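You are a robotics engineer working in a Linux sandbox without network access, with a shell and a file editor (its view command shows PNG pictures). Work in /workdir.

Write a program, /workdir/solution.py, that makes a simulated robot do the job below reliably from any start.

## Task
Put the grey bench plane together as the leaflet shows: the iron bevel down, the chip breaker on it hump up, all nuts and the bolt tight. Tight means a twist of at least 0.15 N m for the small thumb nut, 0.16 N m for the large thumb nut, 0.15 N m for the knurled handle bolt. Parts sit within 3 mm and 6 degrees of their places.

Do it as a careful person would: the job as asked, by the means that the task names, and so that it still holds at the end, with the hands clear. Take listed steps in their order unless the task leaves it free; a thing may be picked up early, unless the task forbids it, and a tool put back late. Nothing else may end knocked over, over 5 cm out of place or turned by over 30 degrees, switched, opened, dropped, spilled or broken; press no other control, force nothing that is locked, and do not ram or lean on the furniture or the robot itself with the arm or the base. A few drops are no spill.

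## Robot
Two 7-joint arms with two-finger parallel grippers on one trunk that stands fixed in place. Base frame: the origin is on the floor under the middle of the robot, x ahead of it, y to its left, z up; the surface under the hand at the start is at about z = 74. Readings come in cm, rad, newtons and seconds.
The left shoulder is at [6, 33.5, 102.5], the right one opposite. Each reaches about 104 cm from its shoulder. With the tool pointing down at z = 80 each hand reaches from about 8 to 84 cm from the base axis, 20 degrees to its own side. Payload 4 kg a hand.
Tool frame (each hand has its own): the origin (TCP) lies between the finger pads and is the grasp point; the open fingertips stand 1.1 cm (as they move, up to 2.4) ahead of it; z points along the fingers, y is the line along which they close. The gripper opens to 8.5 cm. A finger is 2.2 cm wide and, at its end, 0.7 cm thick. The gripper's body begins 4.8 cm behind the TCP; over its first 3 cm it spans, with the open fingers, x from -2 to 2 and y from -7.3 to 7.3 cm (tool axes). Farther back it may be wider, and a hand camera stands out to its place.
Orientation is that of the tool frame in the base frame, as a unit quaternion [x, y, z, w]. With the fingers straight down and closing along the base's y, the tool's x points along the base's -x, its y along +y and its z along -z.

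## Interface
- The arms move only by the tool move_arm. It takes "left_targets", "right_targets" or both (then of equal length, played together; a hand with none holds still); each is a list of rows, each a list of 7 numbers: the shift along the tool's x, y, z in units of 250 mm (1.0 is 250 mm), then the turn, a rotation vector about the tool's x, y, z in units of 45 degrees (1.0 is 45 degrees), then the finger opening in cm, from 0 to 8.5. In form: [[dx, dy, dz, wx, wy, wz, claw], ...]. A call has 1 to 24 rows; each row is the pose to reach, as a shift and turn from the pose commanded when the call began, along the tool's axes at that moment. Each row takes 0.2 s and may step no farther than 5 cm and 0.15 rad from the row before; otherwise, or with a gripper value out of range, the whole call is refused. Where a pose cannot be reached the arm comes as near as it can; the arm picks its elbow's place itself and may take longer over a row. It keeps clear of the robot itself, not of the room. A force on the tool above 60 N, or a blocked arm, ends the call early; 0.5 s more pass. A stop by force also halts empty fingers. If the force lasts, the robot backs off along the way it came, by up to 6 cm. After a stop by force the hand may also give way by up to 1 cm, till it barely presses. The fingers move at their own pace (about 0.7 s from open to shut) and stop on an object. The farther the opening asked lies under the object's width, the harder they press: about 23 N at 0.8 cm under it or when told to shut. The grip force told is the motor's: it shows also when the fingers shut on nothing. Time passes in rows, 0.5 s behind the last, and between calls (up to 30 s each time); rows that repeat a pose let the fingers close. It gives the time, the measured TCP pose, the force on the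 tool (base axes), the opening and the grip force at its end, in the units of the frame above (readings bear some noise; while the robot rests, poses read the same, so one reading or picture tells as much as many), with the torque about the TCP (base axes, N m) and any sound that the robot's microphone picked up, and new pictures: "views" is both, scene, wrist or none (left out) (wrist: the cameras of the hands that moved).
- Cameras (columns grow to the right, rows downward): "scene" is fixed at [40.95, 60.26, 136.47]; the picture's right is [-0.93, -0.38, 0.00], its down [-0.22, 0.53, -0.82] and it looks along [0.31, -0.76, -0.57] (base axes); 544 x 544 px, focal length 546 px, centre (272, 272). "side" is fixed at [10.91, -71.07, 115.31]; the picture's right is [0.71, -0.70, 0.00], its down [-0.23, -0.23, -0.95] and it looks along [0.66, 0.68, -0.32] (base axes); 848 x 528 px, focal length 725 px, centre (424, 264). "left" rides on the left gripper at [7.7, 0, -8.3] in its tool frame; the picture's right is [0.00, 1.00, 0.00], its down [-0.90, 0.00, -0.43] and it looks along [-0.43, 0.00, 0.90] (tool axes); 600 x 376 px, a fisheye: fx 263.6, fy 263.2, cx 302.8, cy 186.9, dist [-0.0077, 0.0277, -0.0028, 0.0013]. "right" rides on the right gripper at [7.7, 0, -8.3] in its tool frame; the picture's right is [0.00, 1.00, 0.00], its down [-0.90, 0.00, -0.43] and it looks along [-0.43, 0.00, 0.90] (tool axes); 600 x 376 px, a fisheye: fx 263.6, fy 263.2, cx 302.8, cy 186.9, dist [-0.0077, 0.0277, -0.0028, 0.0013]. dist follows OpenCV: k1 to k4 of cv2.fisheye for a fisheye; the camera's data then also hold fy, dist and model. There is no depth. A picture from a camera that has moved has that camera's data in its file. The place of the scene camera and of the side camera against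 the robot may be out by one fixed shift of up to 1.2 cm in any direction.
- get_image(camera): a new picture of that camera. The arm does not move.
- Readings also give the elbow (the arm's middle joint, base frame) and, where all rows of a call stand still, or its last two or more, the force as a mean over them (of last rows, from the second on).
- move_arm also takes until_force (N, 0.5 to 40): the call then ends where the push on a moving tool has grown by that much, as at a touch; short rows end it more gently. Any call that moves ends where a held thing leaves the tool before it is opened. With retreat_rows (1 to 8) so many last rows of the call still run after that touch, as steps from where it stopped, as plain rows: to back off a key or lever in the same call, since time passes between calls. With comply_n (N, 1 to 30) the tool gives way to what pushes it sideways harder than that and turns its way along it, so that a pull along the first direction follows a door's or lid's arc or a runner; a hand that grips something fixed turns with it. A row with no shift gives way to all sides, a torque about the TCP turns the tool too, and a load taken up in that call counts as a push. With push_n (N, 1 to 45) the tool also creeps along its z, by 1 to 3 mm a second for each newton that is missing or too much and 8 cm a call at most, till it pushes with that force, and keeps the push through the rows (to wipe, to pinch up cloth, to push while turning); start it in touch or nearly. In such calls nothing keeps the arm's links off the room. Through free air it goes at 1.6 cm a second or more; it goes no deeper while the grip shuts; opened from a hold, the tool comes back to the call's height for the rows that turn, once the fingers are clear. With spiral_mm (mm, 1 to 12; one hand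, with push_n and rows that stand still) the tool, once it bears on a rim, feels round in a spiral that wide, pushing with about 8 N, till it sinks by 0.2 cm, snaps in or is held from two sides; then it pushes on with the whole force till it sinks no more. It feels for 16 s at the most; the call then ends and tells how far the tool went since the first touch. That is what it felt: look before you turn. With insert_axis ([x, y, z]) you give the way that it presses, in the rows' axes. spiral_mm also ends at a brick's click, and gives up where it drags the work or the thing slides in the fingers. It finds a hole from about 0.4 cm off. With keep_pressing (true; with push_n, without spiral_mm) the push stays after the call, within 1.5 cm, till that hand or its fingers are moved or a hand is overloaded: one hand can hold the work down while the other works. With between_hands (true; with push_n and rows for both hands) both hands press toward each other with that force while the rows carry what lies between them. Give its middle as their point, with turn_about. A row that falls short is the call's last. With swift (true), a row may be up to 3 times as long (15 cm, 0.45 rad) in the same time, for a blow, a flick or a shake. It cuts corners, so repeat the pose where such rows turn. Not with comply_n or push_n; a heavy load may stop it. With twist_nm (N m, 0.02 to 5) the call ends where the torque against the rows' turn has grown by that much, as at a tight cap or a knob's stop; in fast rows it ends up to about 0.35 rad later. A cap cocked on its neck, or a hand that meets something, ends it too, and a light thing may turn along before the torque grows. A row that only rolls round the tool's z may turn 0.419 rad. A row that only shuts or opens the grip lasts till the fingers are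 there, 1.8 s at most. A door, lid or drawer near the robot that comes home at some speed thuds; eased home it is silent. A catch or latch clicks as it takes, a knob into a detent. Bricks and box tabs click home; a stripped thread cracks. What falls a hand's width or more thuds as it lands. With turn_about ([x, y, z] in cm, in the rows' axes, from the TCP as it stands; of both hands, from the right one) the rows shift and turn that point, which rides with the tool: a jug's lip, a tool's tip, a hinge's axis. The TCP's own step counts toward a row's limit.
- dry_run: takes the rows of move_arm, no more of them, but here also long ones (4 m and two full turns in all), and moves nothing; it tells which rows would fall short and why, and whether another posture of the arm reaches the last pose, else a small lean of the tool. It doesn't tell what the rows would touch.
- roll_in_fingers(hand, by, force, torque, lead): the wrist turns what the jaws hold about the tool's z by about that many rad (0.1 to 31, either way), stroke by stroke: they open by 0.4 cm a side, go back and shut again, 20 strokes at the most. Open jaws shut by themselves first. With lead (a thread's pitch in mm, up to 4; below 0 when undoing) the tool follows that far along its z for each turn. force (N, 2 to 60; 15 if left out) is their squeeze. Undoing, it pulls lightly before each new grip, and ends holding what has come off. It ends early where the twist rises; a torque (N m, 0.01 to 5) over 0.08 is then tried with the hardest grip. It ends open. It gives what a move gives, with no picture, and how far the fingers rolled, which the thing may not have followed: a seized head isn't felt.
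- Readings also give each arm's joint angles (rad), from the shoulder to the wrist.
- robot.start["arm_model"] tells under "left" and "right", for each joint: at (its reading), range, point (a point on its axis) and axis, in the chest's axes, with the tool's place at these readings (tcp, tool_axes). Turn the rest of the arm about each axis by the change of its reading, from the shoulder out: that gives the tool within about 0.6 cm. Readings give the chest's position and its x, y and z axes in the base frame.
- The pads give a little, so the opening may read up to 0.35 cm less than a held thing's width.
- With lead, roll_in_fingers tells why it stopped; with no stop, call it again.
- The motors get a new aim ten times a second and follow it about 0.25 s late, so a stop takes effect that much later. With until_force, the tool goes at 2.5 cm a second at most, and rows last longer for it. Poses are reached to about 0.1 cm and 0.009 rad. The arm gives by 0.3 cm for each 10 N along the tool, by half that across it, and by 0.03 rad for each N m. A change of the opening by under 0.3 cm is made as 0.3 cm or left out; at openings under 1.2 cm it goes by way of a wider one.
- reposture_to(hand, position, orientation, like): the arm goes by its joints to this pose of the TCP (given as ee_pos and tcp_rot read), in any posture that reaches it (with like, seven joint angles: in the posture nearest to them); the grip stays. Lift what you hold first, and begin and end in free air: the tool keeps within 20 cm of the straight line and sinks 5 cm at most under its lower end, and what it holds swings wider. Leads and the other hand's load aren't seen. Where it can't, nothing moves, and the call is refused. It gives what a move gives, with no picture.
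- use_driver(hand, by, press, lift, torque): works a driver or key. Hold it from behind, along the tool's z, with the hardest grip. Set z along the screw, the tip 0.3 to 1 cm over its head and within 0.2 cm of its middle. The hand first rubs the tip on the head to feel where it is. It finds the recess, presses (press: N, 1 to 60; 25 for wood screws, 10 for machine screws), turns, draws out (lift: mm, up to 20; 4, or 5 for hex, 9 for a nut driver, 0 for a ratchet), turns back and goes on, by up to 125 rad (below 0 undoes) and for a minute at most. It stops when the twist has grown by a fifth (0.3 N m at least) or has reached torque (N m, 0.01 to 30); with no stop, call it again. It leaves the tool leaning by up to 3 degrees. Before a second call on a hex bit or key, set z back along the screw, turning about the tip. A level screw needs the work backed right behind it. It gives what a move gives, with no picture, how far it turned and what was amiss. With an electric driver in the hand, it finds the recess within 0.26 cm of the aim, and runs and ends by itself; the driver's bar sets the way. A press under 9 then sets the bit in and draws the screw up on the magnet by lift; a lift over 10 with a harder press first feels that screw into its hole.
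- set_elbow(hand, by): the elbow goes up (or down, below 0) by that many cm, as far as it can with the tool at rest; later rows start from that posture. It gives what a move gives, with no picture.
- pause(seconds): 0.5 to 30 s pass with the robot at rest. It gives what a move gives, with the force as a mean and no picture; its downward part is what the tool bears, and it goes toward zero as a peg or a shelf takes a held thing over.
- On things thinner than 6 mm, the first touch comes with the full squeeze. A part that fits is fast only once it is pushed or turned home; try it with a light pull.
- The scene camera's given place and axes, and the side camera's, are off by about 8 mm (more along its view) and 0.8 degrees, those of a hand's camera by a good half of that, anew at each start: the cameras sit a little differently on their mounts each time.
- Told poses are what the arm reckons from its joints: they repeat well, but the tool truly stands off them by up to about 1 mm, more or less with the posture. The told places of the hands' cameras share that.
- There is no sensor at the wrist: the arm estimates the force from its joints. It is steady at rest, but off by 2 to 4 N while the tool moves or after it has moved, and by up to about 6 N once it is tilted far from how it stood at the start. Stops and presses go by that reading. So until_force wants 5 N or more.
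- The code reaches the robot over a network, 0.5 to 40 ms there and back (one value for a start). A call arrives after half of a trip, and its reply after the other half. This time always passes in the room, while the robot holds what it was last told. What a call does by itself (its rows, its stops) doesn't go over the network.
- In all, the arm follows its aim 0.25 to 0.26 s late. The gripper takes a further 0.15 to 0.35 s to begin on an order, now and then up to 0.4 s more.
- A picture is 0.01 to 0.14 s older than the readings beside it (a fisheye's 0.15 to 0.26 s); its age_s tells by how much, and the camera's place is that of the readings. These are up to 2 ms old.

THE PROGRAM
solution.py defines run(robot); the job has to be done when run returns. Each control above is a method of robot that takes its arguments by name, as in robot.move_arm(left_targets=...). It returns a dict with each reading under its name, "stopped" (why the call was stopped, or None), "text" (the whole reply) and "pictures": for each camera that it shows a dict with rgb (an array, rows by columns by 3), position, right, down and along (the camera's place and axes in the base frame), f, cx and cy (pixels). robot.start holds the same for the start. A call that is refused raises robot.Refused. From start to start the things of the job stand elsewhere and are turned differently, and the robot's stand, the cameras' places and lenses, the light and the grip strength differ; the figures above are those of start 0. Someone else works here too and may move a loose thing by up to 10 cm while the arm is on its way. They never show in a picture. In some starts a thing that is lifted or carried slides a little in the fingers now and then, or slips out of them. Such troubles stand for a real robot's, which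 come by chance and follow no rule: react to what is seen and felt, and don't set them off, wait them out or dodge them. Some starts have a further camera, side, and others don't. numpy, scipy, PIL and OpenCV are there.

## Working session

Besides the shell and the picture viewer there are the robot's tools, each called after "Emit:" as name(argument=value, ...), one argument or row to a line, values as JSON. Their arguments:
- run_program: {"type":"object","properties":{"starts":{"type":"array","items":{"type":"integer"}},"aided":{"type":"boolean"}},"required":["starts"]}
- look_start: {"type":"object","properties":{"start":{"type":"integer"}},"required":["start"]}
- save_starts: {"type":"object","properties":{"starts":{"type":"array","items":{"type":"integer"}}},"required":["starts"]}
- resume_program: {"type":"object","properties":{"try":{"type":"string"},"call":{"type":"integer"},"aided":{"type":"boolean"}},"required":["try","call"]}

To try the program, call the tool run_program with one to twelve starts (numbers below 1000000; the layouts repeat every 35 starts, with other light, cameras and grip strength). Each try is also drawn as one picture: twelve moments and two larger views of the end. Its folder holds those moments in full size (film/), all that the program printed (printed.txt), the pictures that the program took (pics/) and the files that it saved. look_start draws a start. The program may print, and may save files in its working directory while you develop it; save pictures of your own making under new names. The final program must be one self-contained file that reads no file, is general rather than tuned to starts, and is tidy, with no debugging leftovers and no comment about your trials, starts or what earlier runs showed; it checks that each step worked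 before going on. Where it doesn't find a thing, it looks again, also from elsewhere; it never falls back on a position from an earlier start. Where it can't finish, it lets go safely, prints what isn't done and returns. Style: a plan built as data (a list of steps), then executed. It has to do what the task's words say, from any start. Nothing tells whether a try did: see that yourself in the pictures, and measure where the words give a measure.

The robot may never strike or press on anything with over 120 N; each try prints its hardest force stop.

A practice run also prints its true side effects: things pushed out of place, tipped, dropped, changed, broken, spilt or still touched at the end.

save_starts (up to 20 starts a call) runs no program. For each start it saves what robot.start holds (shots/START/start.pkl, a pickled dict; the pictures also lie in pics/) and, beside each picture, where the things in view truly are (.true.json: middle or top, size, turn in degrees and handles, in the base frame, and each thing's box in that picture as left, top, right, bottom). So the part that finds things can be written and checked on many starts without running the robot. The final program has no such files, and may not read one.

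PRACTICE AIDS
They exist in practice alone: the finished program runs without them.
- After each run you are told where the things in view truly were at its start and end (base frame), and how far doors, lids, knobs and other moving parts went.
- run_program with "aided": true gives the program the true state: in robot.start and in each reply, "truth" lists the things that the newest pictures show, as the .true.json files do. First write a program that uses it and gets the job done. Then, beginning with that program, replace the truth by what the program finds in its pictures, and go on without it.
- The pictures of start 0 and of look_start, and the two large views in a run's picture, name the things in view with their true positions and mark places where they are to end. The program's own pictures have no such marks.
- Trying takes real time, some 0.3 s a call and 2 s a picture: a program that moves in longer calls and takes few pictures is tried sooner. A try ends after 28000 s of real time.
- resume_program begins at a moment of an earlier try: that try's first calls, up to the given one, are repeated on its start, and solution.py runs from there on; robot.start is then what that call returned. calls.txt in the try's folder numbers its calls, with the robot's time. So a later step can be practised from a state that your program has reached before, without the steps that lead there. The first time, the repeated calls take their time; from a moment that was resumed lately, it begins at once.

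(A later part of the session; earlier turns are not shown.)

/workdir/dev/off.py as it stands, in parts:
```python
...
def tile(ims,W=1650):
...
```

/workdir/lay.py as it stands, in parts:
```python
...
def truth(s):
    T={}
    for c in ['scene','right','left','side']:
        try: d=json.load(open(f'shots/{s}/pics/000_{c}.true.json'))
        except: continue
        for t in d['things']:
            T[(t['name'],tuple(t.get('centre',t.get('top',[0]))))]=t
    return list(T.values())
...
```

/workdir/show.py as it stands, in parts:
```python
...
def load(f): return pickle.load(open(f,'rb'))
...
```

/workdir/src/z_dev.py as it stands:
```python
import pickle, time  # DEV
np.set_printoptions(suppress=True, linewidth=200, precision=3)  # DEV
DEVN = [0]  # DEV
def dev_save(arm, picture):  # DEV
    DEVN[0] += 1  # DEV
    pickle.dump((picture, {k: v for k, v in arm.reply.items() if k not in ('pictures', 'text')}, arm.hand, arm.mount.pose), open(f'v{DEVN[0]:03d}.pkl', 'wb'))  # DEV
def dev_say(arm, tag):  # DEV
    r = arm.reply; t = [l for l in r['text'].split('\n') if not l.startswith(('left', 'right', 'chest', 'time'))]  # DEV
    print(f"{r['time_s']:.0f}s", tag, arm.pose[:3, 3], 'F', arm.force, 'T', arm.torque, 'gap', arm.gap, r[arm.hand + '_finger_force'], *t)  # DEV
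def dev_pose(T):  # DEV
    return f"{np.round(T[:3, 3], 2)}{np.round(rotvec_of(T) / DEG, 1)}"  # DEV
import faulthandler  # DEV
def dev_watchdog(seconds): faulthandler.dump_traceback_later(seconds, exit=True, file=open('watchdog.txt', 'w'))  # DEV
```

```bash
cd /workdir; for s in 94 129 164; do echo ==== $s; ls runs/018_start$s | tr '\n' ' '; cut -c1-230 runs/018_start$s/log.txt | tail -60; done
```

```text
==== 94
calls.txt film film.png log.txt o003.jpg o005.jpg o006.jpg o007.jpg o008.jpg o010.jpg o011.jpg o012.jpg o014.jpg o015.jpg pics printed.txt solution.py v001.pkl v002.pkl v003.pkl v004.pkl v005.pkl v006.pkl v007.pkl v008.pkl v009.pkl v010.pkl v011.pkl v012.pkl v013.pkl v014.pkl v015.pkl watchdog.txt True [ 0.108  0.005  0.129 -0.006 -0.004 -0.     0.022] 8.1 True [-0.04  -0.007 -0.035  0.011  0.009 -0.003  0.003] 11.9
mount [ 0.09  0.37 -0.17][0.4 0.4 0.1] [55.32  7.64 74.  ][ -0.   -0.  -87.9] 0.8707149
dir [ 0.636 -0.772  0.   ]
ring [38.89 17.59 74.  ][-0.  0.  0.] 0.84572476
ring [38.88 17.63 74.  ][-0.  0.  0.] 0.90177083
35s at [38.94 17.72 76.56] F [-0.1  1.   1.3] T [-0.25  0.08  0.13] gap 5.63 0.1
37s grip [38.94 17.73 76.57] F [0.1 0.9 1.5] T [-0.2   0.06  0.1 ] gap 3.2 32.9
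39s lift [38.89 17.67 85.6 ] F [ 1.3  0.3 -1.6] T [-0.14  0.2  -0.1 ] gap 3.2 33.2
hover err [-0.04  0.13  0.11][ 0.2  0.1 -0.1] dheld [-0.01  0.14 -0.01][-0.  -0.3 -0. ] dbase [-0.06  0.02 -0.05][ 0.   0.  -0.1] 0.85 0.8
hover err [ 0.01  0.05 -0.02][-0.3 -0.3  0.3] dheld [-0.03 -0.01 -0.01][ 0.  0. -0.] dbase [ 0.01 -0.01 -0.  ][-0.  0.  0.] 0.84 0.75
48s rim [0.16 0.17 7.27][-0.3 -0.3  0.3] [55.  19.8 83.8] F [-0.3 -0.1  2.9] T [ 0.08 -0.06  0.32] gap 3.2 33.2 stopped in row 6 (left hand): the force on the tool changed by as much as was asked; the commanded pose now lies on th
56s spiral [-0.09  0.07  0.55][-0.  -0.3  0.3] [54.88 20.05 77.08] F [ 0.7 -0.8  1.2] T [0.   0.17 0.13] gap 3.2 32.6 the left tool went since the first touch: [-0.12, 0.25, -6.73] stopped in row 1 (left hand): it sank and bears a
57s ring down [54.89 20.05 77.08] F [ 0.7 -0.6  1.4] T [-0.02  0.17  0.13] gap 3.2 33.3 stopped in row 2 (left hand): the force on the tool changed by as much as was asked; the commanded pose now lies on the row's line, as far alo
   rest [-0.09  0.08  0.05][-0.  -0.3  0.3]
  T {'name': 'grey plane body', 'centre': [55.3, 7.7, 77.6], 'yaw': -88.0, 'tilt': 0, 'foot_top_z': [74.0, 81.2]}
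  T {'name': 'steel knob ring', 'centre': [54.9, 19.9, 74.9], 'yaw': 123.0, 'tilt': 0, 'foot_top_z': [74.5, 75.3]}
  T {'name': 'plane knob', 'centre': [40.3, 9.9, 76.6], 'yaw': 135.0, 'tilt': 0, 'foot_top_z': [74.0, 79.2]}
knob [40.33  9.87 74.  ][-0.  0. -0.] 0.8758743
knob [40.32  9.92 74.  ][-0.1 -0.   0. ] 0.9337714
69s at [40.33  9.92 78.62] F [0.4 0.  1.3] T [-0.25  0.28  0.19] gap 6.08 0.0
70s grip [40.29  9.94 78.6 ] F [ 0.7 -0.4  1.1] T [-0.17  0.32  0.17] gap 3.49 33.0
72s lift [40.35  9.93 87.69] F [ 0.4  1.3 -1.8] T [-0.24  0.2  -0.03] gap 3.49 32.7
hover err [-0.01  0.01  0.01][0.  0.  0.1] dheld [ 0.02 -0.01  0.01][-0.1 -0.2 -0. ] dbase [-0.    0.01  0.  ][-0. -0. -0.] 0.85 0.8
79s rim [0.24 0.13 7.33][0.  0.  0.1] [55.   19.69 85.86] F [-0.3  1.5  1.9] T [-0.5   0.27  0.04] gap 3.49 33.0 stopped in row 6 (left hand): the force on the tool changed by as much as was asked; the commanded pose now lies on t
89s spiral [0.09 0.03 1.36][ 0.3 -0.8  0.2] [54.86 19.9  79.89] F [0.3 0.8 1.6] T [-0.31  0.21  0.12] gap 3.49 32.7 the left tool went since the first touch: [-0.16, 0.22, -5.93] stopped in row 1 (left hand): it sank and bears aga
90s knob down [54.88 19.9  79.89] F [0.3 0.2 1.2] T [-0.19  0.22  0.02] gap 3.49 32.6 stopped in row 2 (left hand): the force on the tool changed by as much as was asked; the commanded pose now lies on the row's line, as far along
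   rest [0.09 0.05 0.06][ 0.4 -0.9  0.2]
  T {'name': 'grey plane body', 'centre': [55.3, 7.7, 77.6], 'yaw': -88.0, 'tilt': 0, 'foot_top_z': [74.0, 81.2]}
  T {'name': 'steel knob ring', 'centre': [54.9, 19.9, 74.9], 'yaw': 123.0, 'tilt': 0, 'foot_top_z': [74.5, 75.3]}
  T {'name': 'plane knob', 'centre': [54.9, 19.8, 77.9], 'yaw': 137.0, 'tilt': 0, 'foot_top_z': [75.3, 80.5]}
nut1 [47.85  9.35 74.  ][0. 0. 0.] 0.80328363
nut1 [47.85  9.4  74.  ][0. 0. 0.] 0.87758774
104s at [47.82  9.46 77.03] F [1.  0.7 1.1] T [-0.16  0.29  0.16] gap 4.54 0.1
106s grip [47.84  9.46 77.05] F [0.9 0.8 1.4] T [-0.17  0.34  0.09] gap 2.08 32.7
107s lift [47.87  9.46 86.1 ] F [ 0.4  1.  -1.2] T [-0.25  0.05 -0.22] gap 2.08 32.7
hover err [ 0.01  0.03 -0.01][ 0.1  0.2 -0.2] dheld [-0.02  0.    0.  ][-0.   0.2 -0. ] dbase [ 0.   -0.02  0.  ][-0.  0. -0.] 0.78 0.79
0.26 [0.23 0.24 7.82][-0.1  0.2 19.8] touch [0.26 0.16 7.29][-0.1  0.2 19.7] [0.  0.6 1.7]
   turned [0.29 0.12 7.29][  0.    0.1 -20.1] [-0.9  0.4  2.6]
   pulled [0.26 0.11 7.52][  0.1   0.2 -20.1] [ 1.   0.4 -2.2] None
0.2 [0.15 0.17 7.84][ 0.1  0.3 19.9] touch [0.17 0.19 7.29][ 0.1  0.3 19.9] [0.6 0.1 1.5]
   turned [0.18 0.13 7.28][  0.3   0.4 -19.7] [-0.7  0.3  3. ]
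   pulled [0.15 0.12 7.53][  0.3   0.4 -19.7] [ 1.3  0.6 -1.3] None
0.15 [0.12 0.14 7.75][ 0.   0.4 20.1] touch [-0.    0.13  7.21][ 0.   0.4 20.1] [0.6 1.3 2. ]
   turned [0.01 0.13 7.19][  0.    0.1 -20. ] [-2.6  2.2  4. ]
   pulled [0.04 0.05 7.21][  0.    0.1 -19.9] [-0.7  2.9 -3.4] None
[([54.9, 19.8, 82.0], -109.0), ([46.8, 16.6, 74.9], -159.0)]
0.6 1.7 tq 0.06 [-0.5  0.2  0.3] [([55.0, 19.8, 82.0], 118.0), ([46.8, 16.6, 74.9], -159.0)] 
1.0 1.7 tq -0.05 [-0.5  0.8 -1.2] [([55.0, 19.9, 81.9], -20.0), ([46.8, 16.6, 74.9], -159.0)] 
1.3 1.7 tq -0.12 [-0.7  0.4  0.1] [([55.1, 19.9, 81.9], -152.0), ([46.8, 16.6, 74.9], -159.0)] 
1.7 1.7 tq -0.35 [-1.4  1.5 -0.2] [([55.0, 19.8, 81.8], 71.0), ([46.8, 16.6, 74.9], -159.0)] 
2.1 1.7 tq 0.18 [-1.6  0.9  0.6] [([55.1, 19.9, 81.8], -62.0), ([46.8, 16.6, 74.9], -159.0)] 
2.5 1.7 tq 0.16 [-1.1  1.1 -0.2] [([55.0, 19.8, 81.7], 162.0), ([46.8, 16.6, 74.9], -159.0)] 
2.9 1.7 tq 0.09 [-2.   1.5  0.3] [([55.0, 19.8, 81.7], 28.0), ([46.8, 16.6, 74.9], -159.0)] 
3.2 1.7 tq 0.04 [-1.5  0.7  0.5] [([55.0, 19.8, 81.6], -109.0), ([46.8, 16.6, 74.9], -159.0)] 
3.6 1.7 tq -0.10 [0.8 0.4 0. ] [([55.0, 19.9, 81.6], 118.0), ([46.8, 16.6, 74.9], -159.0)] 
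4.0 1.7 tq 0.22 [-0.6  2.2  0.3] [([55.1, 19.9, 81.5], -19.0), ([46.8, 16.6, 74.9], -159.0)] 
4.4 1.7 tq -0.04 [-1.2  1.5  1. ] [([55.1, 19.9, 81.5], -152.0), ([46.8, 16.6, 74.9], -159.0)] 
4.8 1.7 tq -0.13 [-2.3  0.  -0.6] [([55.0, 19.9, 81.5], 71.0), ([46.8, 16.6, 74.9], -159.0)] 
5.2 1.7 tq -0.01 [-1.4  1.7 -0.6] [([55.0, 19.8, 81.4], -62.0), ([46.8, 16.6, 74.9], -159.0)] 
5.5 1.7 tq 0.08 [-0.3 -2.2  2.5] [([55.0, 19.8, 81.4], -116.0), ([46.8, 16.6, 74.9], -159.0)] 
==== 129
calls.txt film film.png log.txt o003.jpg o005.jpg o006.jpg o007.jpg o008.jpg o009.jpg o011.jpg o012.jpg o013.jpg o014.jpg o015.jpg o017.jpg o018.jpg o019.jpg pics printed.txt solution.py v001.pkl v002.pkl v003.pkl v004.pkl v005.pkl v006.pkl v007.pkl v008.pkl v009.pkl v010.pkl v011.pkl v012.pkl v013.pkl v014.pkl v015.pkl v016.pkl v017.pkl v018.pkl v019.pkl watchdog.txt True [ 0.128  0.005  0.15  -0.006 -0.004  0.001  0.022] 8.1 True [-0.008  0.013 -0.012 -0.017  0.002  0.006 -0.005] 13.9
mount [-0.18  0.13 -0.37][-0.  -0.  -0.2] [55.38  7.7  74.01][ -0.   -0.  -87.6] 0.87455577
dir [0.911 0.412 0.   ]
ring [38.89 17.64 74.  ][-0.  0.  0.] 0.8093474
ring [38.89 17.65 74.  ][-0.  0. -0.] 0.8689461
37s at [38.95 17.52 76.62] F [-0.8 -1.2  0.4] T [ 0.05 -0.01 -0.14] gap 5.65 0.1
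39s grip [38.93 17.56 76.64] F [-0.5  0.1  1.8] T [-0.24 -0.1  -0.21] gap 3.2 42.8
41s lift [38.98 17.59 85.69] F [-0.5  0.8 -0.9] T [-0.18 -0.06 -0.07] gap 3.2 42.1
hover err [0.01 0.12 0.11][-0.  -0.1 -0.2] dheld [-0.08  0.04  0.  ][0.  0.3 0. ] dbase [-0.03  0.01 -0.05][ 0.   0.  -0.1] 0.88 0.86
hover err [0.07 0.03 0.01][-0.1  0.   0.3] dheld [ 0.03 -0.01 -0.01][0. 0. 0.] dbase [-0.03 -0.02 -0.01][0.  0.  0.1] 0.88 0.81
hover err [-0.04  0.   -0.02][0.  0.1 0.3] dheld [-0.02  0.03 -0.  ][0.  0.1 0. ] dbase [0.02 0.04 0.02][ 0.  0. -0.] 0.88 0.83
52s rim [-0.14  0.09  7.07][-0.1  0.1  0.3] [54.98 19.94 83.69] F [-1.9 -0.3 -0.7] T [ 0.01 -0.02 -0.19] gap 3.2 42.7 stopped in row 6 (left hand): the force on the tool changed by as much as was asked; the commanded pose now lies
73s spiral [-0.2   0.3   0.43][0.5 0.6 0.9] [55.17 19.99 77.05] F [-1.9  6.6  7.3] T [ 0.06 -0.28 -0.07] gap 3.2 42.8 the left tool went since the first touch: [0.09, 0.12, -0.09]
74s ring down [55.16 20.01 77.04] F [-1.4  0.6  1.1] T [-0.16 -0.14 -0.06] gap 3.2 42.5 stopped in row 2 (left hand): the force on the tool changed by as much as was asked; the commanded pose now lies on the row's line, as far alo
   rest [-0.2   0.3  -0.08][0.6 0.2 0.4]
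  T {'name': 'grey plane body', 'centre': [55.2, 7.9, 77.6], 'yaw': -89.0, 'tilt': 0, 'foot_top_z': [74.0, 81.2]}
  T {'name': 'steel knob ring', 'centre': [54.9, 20.1, 74.9], 'yaw': 126.0, 'tilt': 0, 'foot_top_z': [74.5, 75.3]}
  T {'name': 'plane knob', 'centre': [40.3, 9.9, 76.6], 'yaw': 135.0, 'tilt': 0, 'foot_top_z': [74.0, 79.2]}
knob [40.36  9.89 74.  ][ 0. -0. -0.] 0.9064431
knob [40.34  9.93 74.  ][-0.1 -0.  -0. ] 0.9053974
86s at [40.39  9.96 78.63] F [-1.7  0.4  1.6] T [-0.11 -0.3  -0.23] gap 6.08 0.0
88s grip [40.38  9.97 78.61] F [-1.4  0.3  1.9] T [-0.08 -0.3  -0.2 ] gap 3.48 42.5
90s lift [40.36  9.97 87.43] F [0.1 1.4 0.7] T [-0.3  -0.08 -0.23] gap 0.0 33.1 stopped in row 7 (left hand): the held thing left the tool; the commanded pose is now the measured one
hover err [ 0.17 -0.03  0.04][-0.1 -0.2  0.6] dheld [-0.01  0.01  0.  ][-0. -0. -0.] dbase [-0.18 -0.16 -0.04][ 0.   0.  -0.8] 0.01 0.9
hover err [ 0.15 -0.05  0.04][-0.1 -0.2  0.2] dheld [0. 0. 0.][-0.  0.  0.] dbase [-0.06 -0.02 -0.  ][-0. -0. -0.] 0.01 0.89
hover err [-0.04  0.03 -0.05][-0.1 -0.2  0.1] dheld [-0.03  0.    0.  ][-0. -0. -0.] dbase [ 0.04  0.01 -0.  ][0. 0. 0.] 0.07 0.89
101s rim [-0.16  0.31  5.93][-0.2 -0.1  0.1] [55.22 20.29 84.48] F [-1.4 -1.8  0.6] T [ 0.23 -0.13 -0.15] gap 0.0 33.1
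103s knob down [55.25 20.27 83.6 ] F [-0.8  0.9  1.6] T [-0.13  0.04 -0.14] gap 0.0 33.5 stopped in row 7 (left hand): the force on the tool changed by as much as was asked; the commanded pose now lies on the row's line, as far al
   rest [-0.14  0.33  3.75][-0.2 -0.1  0.1]
  T {'name': 'grey plane body', 'centre': [55.2, 7.9, 77.6], 'yaw': -89.0, 'tilt': 0, 'foot_top_z': [74.0, 81.2]}
  T {'name': 'steel knob ring', 'centre': [54.9, 20.1, 74.9], 'yaw': 126.0, 'tilt': 0, 'foot_top_z': [74.5, 75.3]}
  T {'name': 'plane knob', 'centre': [87.5, -31.3, 2.6], 'yaw': -163.0, 'tilt': 180, 'foot_top_z': [0.0, 5.2]}
nut1 [47.9   9.36 74.  ][-0.  0.  0.] 0.9070989
nut1 [47.86  9.4  74.  ][ 0.  0. -0.] 0.9336563
116s at [47.94  9.34 77.03] F [-0.5  0.4  2.4] T [-0.1   0.07 -0.14] gap 4.6 0.1
117s grip [47.93  9.34 77.06] F [-0.7  0.6  2.6] T [-0.11  0.07 -0.15] gap 2.08 42.9
119s lift [47.9   9.33 86.07] F [-1.5  1.1 -0.9] T [-0.17 -0.19 -0.14] gap 2.08 42.8
hover err [-0.07  0.14  0.  ][ 0.3  0.2 -0.3] dheld [-0.06  0.05  0.01][-0.   0.3  0. ] dbase [ 0.   -0.01  0.02][ 0.  0. -0.] 0.84 0.87
hover err [-0.04  0.03 -0.04][-0.3  0.3  0.3] dheld [0.02 0.01 0.  ][ 0.   0.3 -0. ] dbase [0.01 0.01 0.01][0.  0.  0.1] 0.83 0.83
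0.26 [-0.17  0.17  7.79][-0.3  0.2 20.4] touch [-0.13  0.13  7.19][-0.3  0.2 20.4] [-1.1  0.4  1.6]
   turned [-0.14  0.2   7.18][ -0.2   0.3 -19.4] [-3.   0.4  3.1]
   pulled [-0.14  0.22  7.18][ -0.2   0.3 -19.7] [ 0.1 -1.5 -5.6] None
[([55.2, 20.2, 82.0], -109.0), ([46.8, 16.6, 74.9], -159.0)]
0.6 1.7 tq -0.03 [-3.   0.6 -0.5] [([55.3, 20.3, 82.0], 117.0), ([46.8, 16.6, 74.9], -159.0)] 
1.0 1.7 tq 0.06 [-0.2  1.6 -0.7] [([55.3, 20.3, 81.9], -21.0), ([46.8, 16.6, 74.9], -159.0)] 
1.3 1.7 tq 0.10 [-1.3  1.5  1.2] [([55.2, 20.3, 81.9], -153.0), ([46.8, 16.6, 74.9], -159.0)] 
1.7 1.7 tq 0.18 [-1.6  0.5  1.2] [([55.3, 20.3, 81.8], 69.0), ([46.8, 16.6, 74.9], -159.0)] 
==== 164
calls.txt film film.png log.txt o003.jpg o005.jpg o006.jpg o007.jpg o009.jpg o010.jpg o011.jpg o012.jpg o013.jpg o014.jpg o016.jpg o017.jpg o018.jpg o019.jpg pics printed.txt solution.py v001.pkl v002.pkl v003.pkl v004.pkl v005.pkl v006.pkl v007.pkl v008.pkl v009.pkl v010.pkl v011.pkl v012.pkl v013.pkl v014.pkl v015.pkl v016.pkl v017.pkl v018.pkl v019.pkl watchdog.txt True [ 0.074  0.005  0.096 -0.006 -0.003 -0.001  0.024] 8.0 True [-0.042 -0.007 -0.038  0.01   0.01  -0.004  0.001] 11.7
mount [ 0.3   0.22 -0.1 ][-0.4 -0.1 -0. ] [55.37  7.73 73.99][ -0.   -0.  -87.6] 0.9266826
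dir [-0.997 -0.079  0.   ]
ring [38.91 17.6  74.  ][-0.  0. -0.] 0.8650441
ring [38.92 17.62 74.  ][-0. -0.  0.] 0.9023467
35s at [38.9  17.62 76.55] F [-0.3  0.3  0.6] T [-0.01 -0.12 -0.02] gap 5.64 0.0
37s grip [38.92 17.61 76.58] F [-0.2  0.3  0.8] T [-0.04 -0.05 -0.03] gap 3.2 20.7
38s lift [38.92 17.61 85.57] F [ 1.   0.4 -1.2] T [ 0.01  0.06 -0.02] gap 3.2 20.6
hover err [-0.05  0.02  0.03][ 0.1  0.1 -0.2] dheld [-0.02  0.06 -0.01][ 0.  -0.1 -0. ] dbase [ 0.    0.07 -0.06][-0.  0. -0.] 0.87 0.82
46s rim [ 0.01 -0.11  6.16][ 0.3  0.  -0.1] [54.75 19.87 82.68] F [ 3.9  0.  -0.3] T [0.08 0.02 0.07] gap 3.2 21.2
52s ring down [54.65 19.9  77.08] F [0.9 0.3 0.2] T [ 0.    0.08 -0.08] gap 3.2 21.2 stopped in row 23 (left hand): the force on the tool changed by as much as was asked; the commanded pose now lies on the row's line, as far along
   rest [-0.03 -0.22  0.06][ 0.1  0.1 -0.1]
  T {'name': 'grey plane body', 'centre': [55.2, 7.7, 77.6], 'yaw': -87.0, 'tilt': 0, 'foot_top_z': [74.0, 81.2]}
  T {'name': 'steel knob ring', 'centre': [54.6, 19.9, 74.9], 'yaw': 123.0, 'tilt': 0, 'foot_top_z': [74.5, 75.3]}
  T {'name': 'plane knob', 'centre': [40.3, 9.9, 76.6], 'yaw': 135.0, 'tilt': 0, 'foot_top_z': [74.0, 79.2]}
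knob [40.32  9.89 74.  ][-0.  0.  0.] 0.893678
knob [40.34  9.88 74.  ][-0. -0.  0.] 0.95425576
64s at [40.39  9.88 78.67] F [ 0.5 -0.9 -0.1] T [0.29 0.06 0.01] gap 6.08 0.0
66s grip [40.36  9.89 78.72] F [ 0.8 -0.7 -0.3] T [ 0.2   0.08 -0.09] gap 3.48 20.8
67s lift [40.36  9.9  87.72] F [-0.1 -0.2 -0.7] T [ 0.11  0.   -0.1 ] gap 3.48 21.2
hover err [-0.12  0.24  0.01][-0.2  0.2 -0. ] dheld [0.03 0.08 0.02][-0.1  0.2  0. ] dbase [ 0.06 -0.1  -0.02][-0.   0.   0.4] 0.88 0.83
hover err [0.12 0.02 0.05][ 0.2 -0.1 -0.1] dheld [-0.01 -0.01  0.02][-0. -0.  0.] dbase [-0.08 -0.   -0.02][-0.  0.  0.] 0.9 0.81
hover err [-0.05 -0.06  0.04][-0.5 -0.1 -0.1] dheld [-0.02 -0.01  0.02][-0.   0.1  0. ] dbase [ 0.04 -0.02  0.01][0. 0. 0.] 0.85 0.82
hover err [ 0.03  0.04 -0.02][ 0.2 -0.  -0. ] dheld [0.01 0.   0.02][-0. -0.  0.] dbase [-0.05  0.01 -0.  ][-0.  -0.  -0.1] 0.87 0.81
80s rim [ 0.06 -0.1   6.07][ 0.5 -0.1 -0. ] [54.55 19.91 84.64] F [2.9 1.  1.6] T [ 0.18 -0.21  0.  ] gap 3.48 20.4
86s knob down [54.47 19.9  80.01] F [0.5 0.3 0.9] T [0.04 0.15 0.03] gap 3.48 20.6 stopped in row 24 (left hand): the force on the tool changed by as much as was asked; the commanded pose now lies on the row's line, as far along a
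   rest [ 0.07 -0.21  0.14][ 0.2 -0.  -0. ]
  T {'name': 'grey plane body', 'centre': [55.2, 7.7, 77.6], 'yaw': -87.0, 'tilt': 0, 'foot_top_z': [74.0, 81.2]}
  T {'name': 'steel knob ring', 'centre': [54.5, 19.9, 74.9], 'yaw': 123.0, 'tilt': 0, 'foot_top_z': [74.5, 75.3]}
  T {'name': 'plane knob', 'centre': [54.5, 19.9, 77.9], 'yaw': 138.0, 'tilt': 0, 'foot_top_z': [75.3, 80.5]}
nut1 [47.89  9.36 74.  ][-0.  0.  0.] 0.88483274
nut1 [47.86  9.37 74.  ][-0.  0. -0.] 0.93759483
98s at [47.85  9.38 77.04] F [-0.2 -0.3 -0.4] T [ 0.14 -0.06  0.03] gap 4.56 0.1
99s grip [47.84  9.38 77.03] F [-0.1 -0.4 -0.1] T [ 0.15 -0.07  0.02] gap 2.08 20.8
101s lift [47.84  9.34 86.11] F [ 0.2  0.  -1.3] T [ 0.09 -0.02 -0.05] gap 2.08 20.8
hover err [ 0.01  0.12 -0.  ][ 0.1  0.1 -0.2] dheld [-0.03 -0.    0.  ][ 0.   0.1 -0. ] dbase [ 0.   -0.07  0.  ][-0.   0.   0.3] 0.81 0.86
hover err [-0.09  0.04 -0.03][ 0.1  0.3 -0.3] dheld [ 0.    0.02 -0.  ][-0.   0.2  0. ] dbase [0.04 0.01 0.02][-0.   0.   0.1] 0.81 0.85
hover err [ 0.01 -0.02 -0.07][-0.1  0.1  0.3] dheld [ 0.   -0.02  0.  ][ 0.   0.1 -0. ] dbase [-0.01 -0.03  0.01][-0. -0. -0.] 0.79 0.92
0.26 [ 0.   -0.27  7.74][ 0.   0.2 20.2] touch [-0.07 -0.29  7.19][-0.1  0.1 20.3] [-0.1 -0.1  0.3]
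   turned [-0.08 -0.25  7.17][  0.1   0.4 -19.6] [0.9 2.5 2.2]
   pulled [-0.07 -0.38  7.18][ -0.1   0.2 -19.8] [ 0.3  1.8 -5.2] None
[([54.2, 19.9, 82.0], -106.0), ([46.8, 16.6, 74.9], -159.0)]
0.6 1.7 tq -0.01 [-2.1  1.4 -0.6] [([54.4, 20.0, 82.0], 119.0), ([46.8, 16.6, 74.9], -159.0)] 
1.0 1.7 tq -0.09 [-1.9  1.1  0.1] [([54.2, 20.0, 81.9], -17.0), ([46.8, 16.6, 74.9], -159.0)] 
1.3 1.7 tq -0.08 [1.6 0.8 0.5] [([54.4, 20.1, 81.9], -151.0), ([46.8, 16.6, 74.9], -159.0)] 
```

```bash
cd /workdir; cat dev/x0.py; cat dev/mk.sh; cat dev/off.py; cat lay.py; diff <(cat src/a_*.py src/b_*.py src/c_*.py src/d_*.py src/e_*.py src/z_dev.py dev/x0.py) solution.py | cut -c1-200 | head -150
```

```text
def at(x,y,z,yaw): return shift(x,y,z)@turn(Z*yaw*DEG)
def from_truth(truth):
    P={}
    for t in truth:
        x,y,z=t['centre']; n=t['name']; w=t['yaw']; f=t['foot_top_z'][0]
        if 'body' in n: P['body']=Part(BODY,at(x,y,74,w))
        elif 'frog' in n: P['frog']=Part(FROG,at(x,y,z-1.2,w)@shift(4.6))
        elif 'plane handle' in n: P['handle']=Part(HANDLE,at(x,y,f,w)@shift(-.1))
        elif 'iron' in n: P['iron']=Part(IRON,at(x,y,f,w)@shift(-2.3))
        elif 'blued' in n: P['breaker']=Part(BREAKER,at(x,y,f,w)@shift(-.28))
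        elif 'lever cap' in n: P['cap']=Part(CAP,at(x,y,f,w)@shift(-.2))
        elif 'ring' in n: P['ring']=Part(RING,at(x,y,f,0))
        elif 'plane knob' in n: P['knob']=Part(KNOB,at(x,y,f,0))
        elif 'bolt' in n: P['bolt']=Part(BOLT,at(x,y,f,0))
        elif 'large' in n: P['large']=Part(LARGE_NUT,at(x,y,f,0))
        elif 'small' in n: P['nut2' if 'nut1' in P else 'nut1']=Part(SMALL_NUT,at(x,y,f,0))
    return P
def overlay(v,parts,others=(),k=2,name=None):
    os_=outlines([v],parts,others)
    im=cv2.resize((255*(v.lens['rgb'][...,::-1]/255)**.7).astype(np.uint8),None,fx=k,fy=k,interpolation=cv2.INTER_CUBIC)
    for o in os_:
        m,t,_=o.match(1.5)
        for q,mm,tt in zip(v.project(apply(o.part.pose,o.points)),m,t):
            cv2.circle(im,tuple(np.rint((q+.5)*k-.5).astype(int)),1,(0,255,0) if tt>.3 and abs(mm)<1.2 else (0,0,255),-1)
    cv2.imwrite(f'o{DEVN[0]:03d}.jpg',im)
def tr(robot,arm,*keys):
    r=robot.get_image(camera=arm.hand)
    for t in r.get('truth') or []:
        if any(k in t['name'] for k in keys): print('  T',{k:v for k,v in t.items() if k not in('size','box')})
FLAT=np.array([1,1,.03,1e-3,1e-3,.1]); MOUNT=np.array([.5,.5,.7,.01,.01,.01])
def yawed(a): return turn(Z*a*DEG)@DOWN
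def over(A,goal,z=100):
    if A.aim[2,3]<z: A.line(shift(z=z-A.aim[2,3])@A.aim)
    A.line(shift(z=max(0,z-goal[2,3]))@goal); A.line(goal)
def calibrate(A,P):
    b=P['body']; vs=[]; c=b.pose[:3,3]; az=np.degrees(np.arctan2(*(c-A.shoulder)[1::-1]))
    for a,z in ((-90,100),(0,92),(90,100)):
        A.line(shift(*c[:2]-8*unit(c-A.shoulder)[:2],z)@yawed(az+a)); vs.append(A.look())
    fit(vs,[b],{b:(b.pose,FLAT),A.mount:(None,MOUNT)},[16,10,6,3,2,1.5],P.values())
    print('mount',dev_pose(A.mount.pose),dev_pose(b.pose),edge_support(vs,b,P.values())); overlay(vs[-1],[b])
def park(A): over(A,shift(32,52*A.side,106)@DOWN)
def pick(A,P,n,G,w,open_=None,up=8):
    p=P[n]; vs=[]; A.claw=open_ or min(8.5,w+2.5); tool=lambda: p.pose@G@shift(z=-fingertip(w))
    over(A,tool()@shift(z=-12)); vs.append(A.look())
    sp=np.array([1,1,.005,.005,.005,.1 if n in('frog','handle','iron','breaker','cap') else 1e-4])
    fit(vs,[p],{p:(p.pose,sp)},[8,4,2,1.5],P.values()); print(n,dev_pose(p.pose),edge_support(vs,p,P.values()))
    A.line(tool()@shift(z=-4.5)); vs.append(A.look())
    fit(vs,[p],{p:(p.pose,sp)},[4,2,1.5],P.values()); print(n,dev_pose(p.pose),edge_support(vs,p,P.values())); overlay(vs[-1],[p])
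    A.line(tool(),1); dev_say(A,'at'); A.grip(0); dev_say(A,'grip'); p.ride_on(A); assert abs(A.gap-w)<.5
    A.line(shift(z=up)@A.aim,1.5); dev_say(A,'lift')
def hover(A,P,n,base,seat,h,z=100,extra=()):
    p=P[n]; b=P[base]; rnd=n not in('frog','handle','iron','breaker','cap')
    def goal(): return b.pose@seat@shift(z=h)@inverse(p.place)
    if n in('iron','breaker','cap'):
        over(A,goal()@shift(0,7,-2),z); vs=[A.look()]; A.line(goal()@shift(0,-7,-2)); vs.append(A.look()); B=P['body']; ob=b.pose
        fit(vs,[B,b],{B:(shift(*(b.pose@seat)[:3,3]),np.array([.2,.2,.1,.003,.003,.02])),b:(b.pose,np.array([.1,.1,.003,.001,.001,.02])*(1 if n=='iron' else .01))},[6,3,2,1.5],P.values()); overlay(vs[1],[B,b,p],P.values())
        print('side',dev_pose(inverse(ob)@b.pose),dev_pose(b.place),edge_support(vs,b,P.values())); A.line(goal()@shift(z=-2)); A.line(goal())
    elif z: over(A,goal(),z)
    else: A.line(goal(),1)
    for i in range(4):
        v=A.look(); old=p.place; ob=b.pose; B=P['body']
        on=[q for q in P.values() if B in q.lineage() and q.shape in (BODY,FROG) or q is b]
        fr={p:(p.pose,np.array([.2,.1,.04,.01,.02,1e-4 if rnd else .01])),B:(shift(*(b.pose@seat)[:3,3]),np.array([.2,.2,.1,.003,.003,.02]))}
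        if b is not B: fr[b]=(b.pose,np.array([.1,.1,.003,.001,.001,.02]))
        fit([v],[p,*on],fr,[6,3,2,1.5],P.values()); overlay(v,[p,*on],P.values())
        e=inverse(b.pose@seat@shift(z=h))@p.pose
        print('hover err',dev_pose(e),'dheld',dev_pose(inverse(old)@p.place),'dbase',dev_pose(inverse(ob)@b.pose),round(edge_support([v],p,P.values()),2),round(edge_support([v],b,P.values()),2))
        if norm(e[:2,3])<.07 and norm(rotvec_of(e))<.012: break
        A.line(goal()@inverse(A.pose)@A.aim,1)
def save(name,L,R,P):
    pickle.dump((L.mount.pose,R.mount.pose,{k:(p.place,getattr(p.carrier,'hand',None) or next((j for j in P if P[j] is p.carrier),None)) for k,p in P.items()}),open(name+'.pkl','wb')); print('SAVED',name,max(L.reply['time_s'],R.reply['time_s']))
SH=dict(body=BODY,frog=FROG,handle=HANDLE,iron=IRON,breaker=BREAKER,cap=CAP,ring=RING,knob=KNOB,bolt=BOLT,large=LARGE_NUT,nut1=SMALL_NUT,nut2=SMALL_NUT)
def restore(robot,blob):
    L=Arm(robot,'left'); R=Arm(robot,'right'); L.mount.pose,R.mount.pose,d=pickle.loads(blob)
    P={k:Part(SH[k],rigid(v[0])) for k,v in d.items()}
    for k,v in d.items():
        P[k].carrier={'left':L,'right':R,None:None,**P}[v[1]]
    for A in (L,R): A.claw=0 if robot.start[A.hand+'_finger_force']>5 else min(8.5,A.gap)
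    return L,R,P
def down(A,P,n,base,seat,open_,up=6,extra=.3):
    p=P[n]; S=P[base].pose@seat; h=(inverse(S)@p.pose)[2,3]
    A.line(shift(*-S[:3,2]*(h+extra))@A.aim,max(.2,(h+extra)/23),until_force=6); dev_say(A,n+' down'); print('   rest',dev_pose(inverse(S)@p.pose))
    if open_:
        p.ride_on(P[base]); A.grip(open_); A.line(A.aim@shift(z=-up)); p.place=seat; v=A.look(); overlay(v,[p,P[base]],P.values())
def screw(A,P,n,w,a,turns,keys):
    c=A.pose; k=int(2*a/.4)+1; z=0; tot=0; P[n].ride_on(P['body'])
    def r(t): return c@shift(z=z)@turn(Z*t)
    def arc(p,q): return [r(t) for t in np.linspace(p,q,int(abs(q-p)/.4)+2)[1:]]
    def T():
        return [(t['centre'],t['yaw']) for t in A.robot.get_image(camera=A.hand)['truth'] if any(k in t['name'] for k in keys)]
    A.follow(arc(0,a)); tot=a; A.grip(w+.7); print(T())
    for claw in [w-.4]*int(turns*6.28/2/a)+[w-.6,0,0]:
        z=min(tot/6.28*.125,.5); A.follow(arc(a,-a)); A.grip(claw); A.follow(arc(-a,a)); t1=A.torque; f=A.force; A.grip(w+.7); tot+=2*a
        print(f'{tot/6.28:.1f} {claw:.1f} tq {(A.torque-t1)@A.pose[:3,2]:.2f}',f-A.force,T(),A.stopped or '')
    A.follow(arc(a,0)); A.look(); A.line(A.aim@shift(z=-4))
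#!/bin/bash
# usage: mk.sh exp.py [state.pkl]
cd /workdir; cat src/[a-e]_*.py src/z_dev.py dev/x0.py > solution.py
[ -n "$2" ] && python3 -c "print('BLOB=',repr(open('$2','rb').read()))" >> solution.py
cat $1 >> solution.py; python3 -m py_compile solution.py
# offline helpers
import glob
for f in sorted(glob.glob('/workdir/src/[a-e]_*.py'))+['/workdir/src/z_dev.py','/workdir/dev/x0.py']: exec(compile(open(f).read(),f,'exec'))
class FA:
    def __init__(s): s.mount=Mount(); s.load=None; s.first=True
def V(run,n,A,load=None):
    p,r,h,m=pickle.load(open(glob.glob(f'/workdir/runs/{run:03d}_*/v{n:03d}.pkl')[0],'rb'))[:4]
    A.pose=shift(*r[h+'_ee_pos'])@turn(Rotation.from_quat(r[h+'_tcp_rot']).as_rotvec()); A.gap=r[h+'_finger_gap']; A.load=load; A.hand=h
    if A.first: A.mount.pose=m; A.first=False
    return View(p,A)
def ov(v,parts,others=(),k=3,pad=10):
    os_=outlines([v],parts,others); px=np.vstack([o.view.project(apply(o.part.pose,o.points)) for o in os_])
    lo=np.maximum(px.min(0)-pad,0).astype(int); hi=(px.max(0)+pad).astype(int)
    im=cv2.resize((255*(v.lens['rgb'][lo[1]:hi[1],lo[0]:hi[0],::-1]/255)**.7).astype(np.uint8),None,fx=k,fy=k,interpolation=cv2.INTER_CUBIC)
    for o in os_:
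        m,t,_=o.match(1.5)
        for q,mm,tt in zip(o.view.project(apply(o.part.pose,o.points)),m,t): cv2.circle(im,tuple(np.rint((q-lo+.5)*k-.5).astype(int)),1,(0,255,0) if tt>.3 and abs(mm)<1.2 else (0,0,255),-1)
    return im
def tile(ims,W=1650):
    rows=[[]]
    for im in ims:
        if rows[-1] and sum(i.shape[1] for i in rows[-1])+im.shape[1]>W: rows.append([])
        rows[-1].append(im)
    R=[np.hstack([np.pad(i,((0,max(j.shape[0] for j in r)-i.shape[0]),(0,0),(0,0))) for i in r]) for r in rows]
    w=max(r.shape[1] for r in R)
    cv2.imwrite('/tmp/a.png',np.vstack([np.pad(r,((0,0),(0,w-r.shape[1]),(0,0))) for r in R]))
import json,pickle,glob
def truth(s):
    T={}
    for c in ['scene','right','left','side']:
        try: d=json.load(open(f'shots/{s}/pics/000_{c}.true.json'))
        except: continue
        for t in d['things']:
            T[(t['name'],tuple(t.get('centre',t.get('top',[0]))))]=t
    return list(T.values())
if __name__=='__main__':
    import collections
    by=collections.defaultdict(list)
    for s in range(35):
        for t in truth(s): by[t['name']].append((s,t))
    for n,l in by.items():
        print('==',n,len(l), set(tuple(t['size']) for s,t in l))
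        print('  '.join(f"{s}:{t['centre'][0]:.0f},{t['centre'][1]:.0f},{t['centre'][2]}/{t['yaw']:.0f}/{t['tilt']}" for s,t in l))
    for s in range(35):
        d=pickle.load(open(f'shots/{s}/start.pkl','rb'))
        print(s,d['left_ee_pos'],d['right_ee_pos'],d['left_tcp_rot'],d['chest position'],d['scene']['position'],d['scene']['rgb'].shape,d['left']['f'],d['left']['rgb'].shape)
733a734,764
> def run0(robot):
>     dev_watchdog(900)
>     L=A=Arm(robot,'left'); R=Arm(robot,'right'); P=from_truth(robot.start['truth']); B=P['body']
>     print(R.reposture(R.home),R.joints-R.posture(R.pose),R.reply['time_s'],L.reposture(pointing_down(45,20,104,-2)),L.joints-L.posture(L.pose),L.reply['time_s'])
>     calibrate(L,P); P={**from_truth(robot.get_image(camera='left')['truth']),**P}
>     ang=L.mount.pose[0,3]*1000; d=np.array([np.cos(ang),np.sin(ang),0]); print('dir',d)
>     S=shift(-12.21)
>     def rel(n): return dev_pose(inverse(B.pose@S)@P[n].pose)
>     for n,G,w,z in (('ring',.15,3.14,.5),('knob',2.3,3.56,1.3)):
>         pick(L,P,n,shift(z=G)@yawed(-90),w,up=9); P[n].place=P[n].place@turn(-Z*90*DEG)
>         hover(L,P,n,'body',S@shift(z=7.22),.8,90)
>         A.slide(d*.25); A.slide(-Z*2,.25,until_force=6); dev_say(A,'rim '+rel(n))
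>         if A.stopped:
>             A.follow([A.aim],push_n=8,spiral_mm=4); dev_say(A,'spiral '+rel(n)); A.aim=A.pose
>         down(L,P,n,'body',S@shift(z=z),w+1,9); tr(robot,L,'knob','body')
>     n='nut1'; pick(L,P,n,shift(z=.6)@yawed(-90),2.08,up=9); P[n].place=P[n].place@turn(-Z*90*DEG)
>     hover(L,P,n,'body',S@shift(z=7.22),.6,90); H=A.pose
>     for off in (.26,.2,.15,.1,.05,0):
>         A.settle(shift(*d*off)@H@turn(-Z*.35)); a=rel(n); A.slide(-Z*1.2,.15,until_force=6); print(off,a,'touch',rel(n),A.force)
>         A.slide(-Z*.15,touching=True); A.follow([A.aim@turn(Z*.35),A.aim@turn(Z*.7)],touching=True); print('   turned',rel(n),A.force); z=A.pose[2,3]
>         A.slide(Z*.4,touching=True); print('   pulled',rel(n),A.force,A.stopped)
>         if A.pose[2,3]-z<.13: break
>         A.slide(Z*.4,.1,until_force=8)
>     A.slide(-Z*.25,touching=True); A.follow([A.aim@turn(Z*.35)],touching=True)
>     screw(L,P,n,2.08,1.2,6.5,['small']); A.line(A.aim@shift(z=4)); c=A.aim; A.line(c@turn(-Z*.2))
>     for rows in (2,2,2,2,5,5,5,5):
>         A.grip(0); A.follow([c@turn(Z*t) for t in np.linspace(-.2,.2,rows+1)[1:]],touching=True); t=A.torque[2]; q=A.squeeze; A.grip(2.8); print(rows,q,round(t,2),round(t-A.torque[2],2)); A.follow([
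>     tr(robot,L,'small','body'); A.slide(Z*5)
> def run(robot):
>     import contextlib
>     with open('log.txt','w',1) as f, contextlib.redirect_stdout(f): run0(robot)
```

View /workdir/runs/018_start129/film.png

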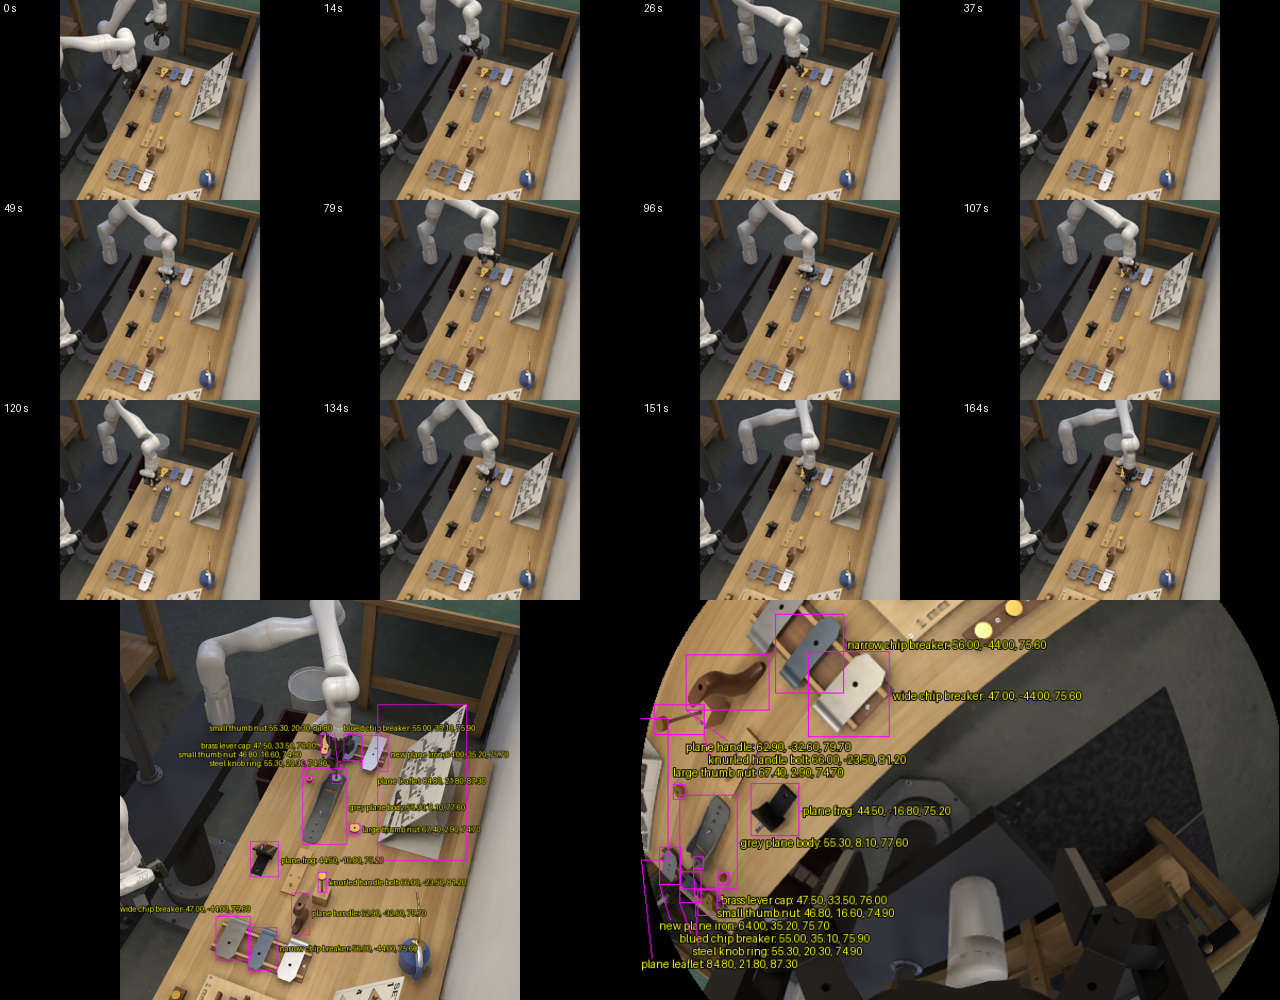

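```bash
cd /workdir; cat runs/018_start129/printed.txt | tail -20; sed -n 28,50p runs/018_start129/calls.txt | cut -c1-200; ls runs/018_start129/pics runs/018_start129/film
```

```text
  File "solution.py", line 764, in run
    with open('log.txt','w',1) as f, contextlib.redirect_stdout(f): run0(robot)
                                                                    ~~~~^^^^^^^
  File "solution.py", line 758, in run0
    screw(L,P,n,2.08,1.2,6.5,['small']); A.line(A.aim@shift(z=4)); c=A.aim; A.line(c@turn(-Z*.2))
    ~~~~~^^^^^^^^^^^^^^^^^^^^^^^^^^^^^^
  File "solution.py", line 731, in screw
    z=min(tot/6.28*.125,.5); A.follow(arc(a,-a)); A.grip(claw); A.follow(arc(-a,a)); t1=A.torque; f=A.force; A.grip(w+.7); tot+=2*a
                             ~~~~~~~~^^^^^^^^^^^
  File "solution.py", line 578, in follow
    self.note(self.robot.move_arm(**{f"{self.hand}_targets": rows}, **options))
              ~~~~~~~~~~~~~~~~~~~^^^^^^^^^^^^^^^^^^^^^^^^^^^^^^^^^^^^^^^^^^^^^
           ~~~~~~~~~~~~^^
Refused: row 1 steps farther than a row can; nothing moved
28 46.3 s move_arm
29 47.3 s pause
30 47.3 s get_image
31 48.2 s move_arm
32 49.2 s pause
33 49.2 s get_image
34 50.1 s move_arm
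35 51.9 s move_arm
36 73.0 s move_arm
37 74.4 s move_arm
38 75.5 s move_arm
39 76.6 s move_arm
40 77.6 s pause
41 77.6 s get_image
42 77.7 s get_image
43 79.1 s move_arm
44 80.7 s move_arm
45 81.8 s move_arm
46 82.8 s pause
47 82.8 s get_image
48 83.8 s move_arm
49 84.8 s pause
50 84.8 s get_image
runs/018_start129/film:
00_0s.png
01_14s.png
02_26s.png
03_37s.png
04_49s.png
05_79s.png
06_96s.png
07_107s.png
08_120s.png
09_134s.png
10_151s.png
11_164s.png

runs/018_start129/pics:
000_left.json
000_left.png
000_right.json
000_right.png
000_scene.json
000_scene.png
000_side.json
000_side.png
007_left.json
007_left.png
011_left.json
011_left.png
015_left.json
015_left.png
016_left.json
016_left.png
021_left.json
021_left.png
024_left.json
024_left.png
034_left.json
034_left.png
037_left.json
037_left.png
041_left.json
041_left.png
050_left.json
050_left.png
051_left.json
051_left.png
057_left.json
057_left.png
061_left.json
061_left.png
070_left.json
070_left.png
074_left.json
074_left.png
077_left.json
077_left.png
086_left.json
086_left.png
087_left.json
087_left.png
092_left.json
092_left.png
096_left.json
096_left.png
105_left.json
105_left.png
108_left.json
108_left.png
123_left.json
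123_left.png
129_left.json
129_left.png
135_left.json
135_left.png
140_left.json
140_left.png
146_left.json
146_left.png
```

```bash
cd /workdir
python3 - <<'E'
from lay import truth
import collections,numpy as np
by=collections.defaultdict(list)
for s in range(35):
    for t in truth(s): by[t['name']].append(t['centre']+[t['yaw']])
for n,l in by.items():
    l=np.array(l); print(n,len(l),l.min(0),l.max(0))
import pickle
p,r,h,m=pickle.load(open('runs/017_start53/v001.pkl','rb'))[:4]
print(p.keys(),r.keys(),h)
d=pickle.load(open('shots/0/start.pkl','rb')); print(d.keys())
E
python3 - <<'E'
exec(open('/workdir/dev/off.py').read())
ims=[]
for n in (1,2,3,4,5,6,8,9,10,11,12,13):
    p=pickle.load(open(f'/workdir/runs/017_start69/v{n:03d}.pkl','rb'))[0]; ims.append(cv2.resize(p['rgb'][...,::-1],None,fx=.75,fy=.75,interpolation=cv2.INTER_AREA))
tile(ims,1400)
E
```

```text
grey plane body 35 [  46.7   -9.8   77.6 -179. ] [ 76.7  21.   77.6 179. ]
plane frog 35 [ 39.5 -31.8  75.2 -90. ] [ 54.5 -11.8  75.2 -90. ]
plane handle 35 [  41.8  -48.6   77.6 -179. ] [ 79.1  14.6  80.5 175. ]
new plane iron 35 [ 59.   20.2  75.7 -90. ] [ 74.   40.2  75.7 -90. ]
blued chip breaker 35 [ 50.   20.1  75.9 -90. ] [ 65.   40.1  75.9 -90. ]
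brass lever cap 35 [ 40.7  18.3  76.  -96. ] [ 57.8  41.7  76.  -85. ]
steel knob ring 35 [  30.5  -45.5   74.4 -176. ] [ 78.4  19.6  74.4 172. ]
plane knob 35 [  40.3  -45.1   75.6 -171. ] [ 88.8   9.9  76.6 167. ]
small thumb nut 70 [  33.1  -37.2   74.9 -177. ] [ 79.   30.5  74.9 178. ]
knurled handle bolt 35 [ 61.  -38.5  81.2 -90. ] [ 76.  -18.5  81.2 -90. ]
large thumb nut 35 [  34.4  -19.6   74.7 -158. ] [ 77.2  38.8  74.7 174. ]
wide chip breaker 20 [ 42.  -59.   75.6 -90. ] [ 57.  -39.   75.6 -90. ]
plane leaflet 3 [  80.5    0.3   87.3 -105. ] [ 86.1  27.2  87.3 -71. ]
narrow chip breaker 14 [ 51.  -59.   75.6 -90. ] [ 66.  -39.   75.6 -90. ]
medium chip breaker 6 [ 60.  -59.   75.6 -90. ] [ 70.  -39.   75.6 -90. ]
oil can 1 [ 89.5 -45.   83.3 -70. ] [ 89.5 -45.   83.3 -70. ]
dict_keys(['position', 'right', 'down', 'along', 'f', 'cx', 'cy', 'fy', 'dist', 'model', 'age_s', 'rgb']) dict_keys(['stopped', 'time_s', 'left_ee_pos', 'left_tcp_rot', 'left_contact_force', 'left_mean force', 'left_ft_torque', 'left_finger_gap', 'left_finger_force', 'left_joint angles', 'left_elbow', 'right_ee_pos', 'right_tcp_rot', 'right_contact_force', 'right_mean force', 'right_ft_torque', 'right_finger_gap', 'right_finger_force', 'right_joint angles', 'right_elbow', 'chest position', 'chest axes']) right
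dict_keys(['stopped', 'text', 'time_s', 'left_ee_pos', 'left_tcp_rot', 'left_contact_force', 'left_ft_torque', 'left_finger_gap', 'left_finger_force', 'left_joint angles', 'left_elbow', 'right_ee_pos', 'right_tcp_rot', 'right_contact_force', 'right_ft_torque', 'right_finger_gap', 'right_finger_force', 'right_joint angles', 'right_elbow', 'chest position', 'chest axes', 'pictures', 'arm_model'])
```

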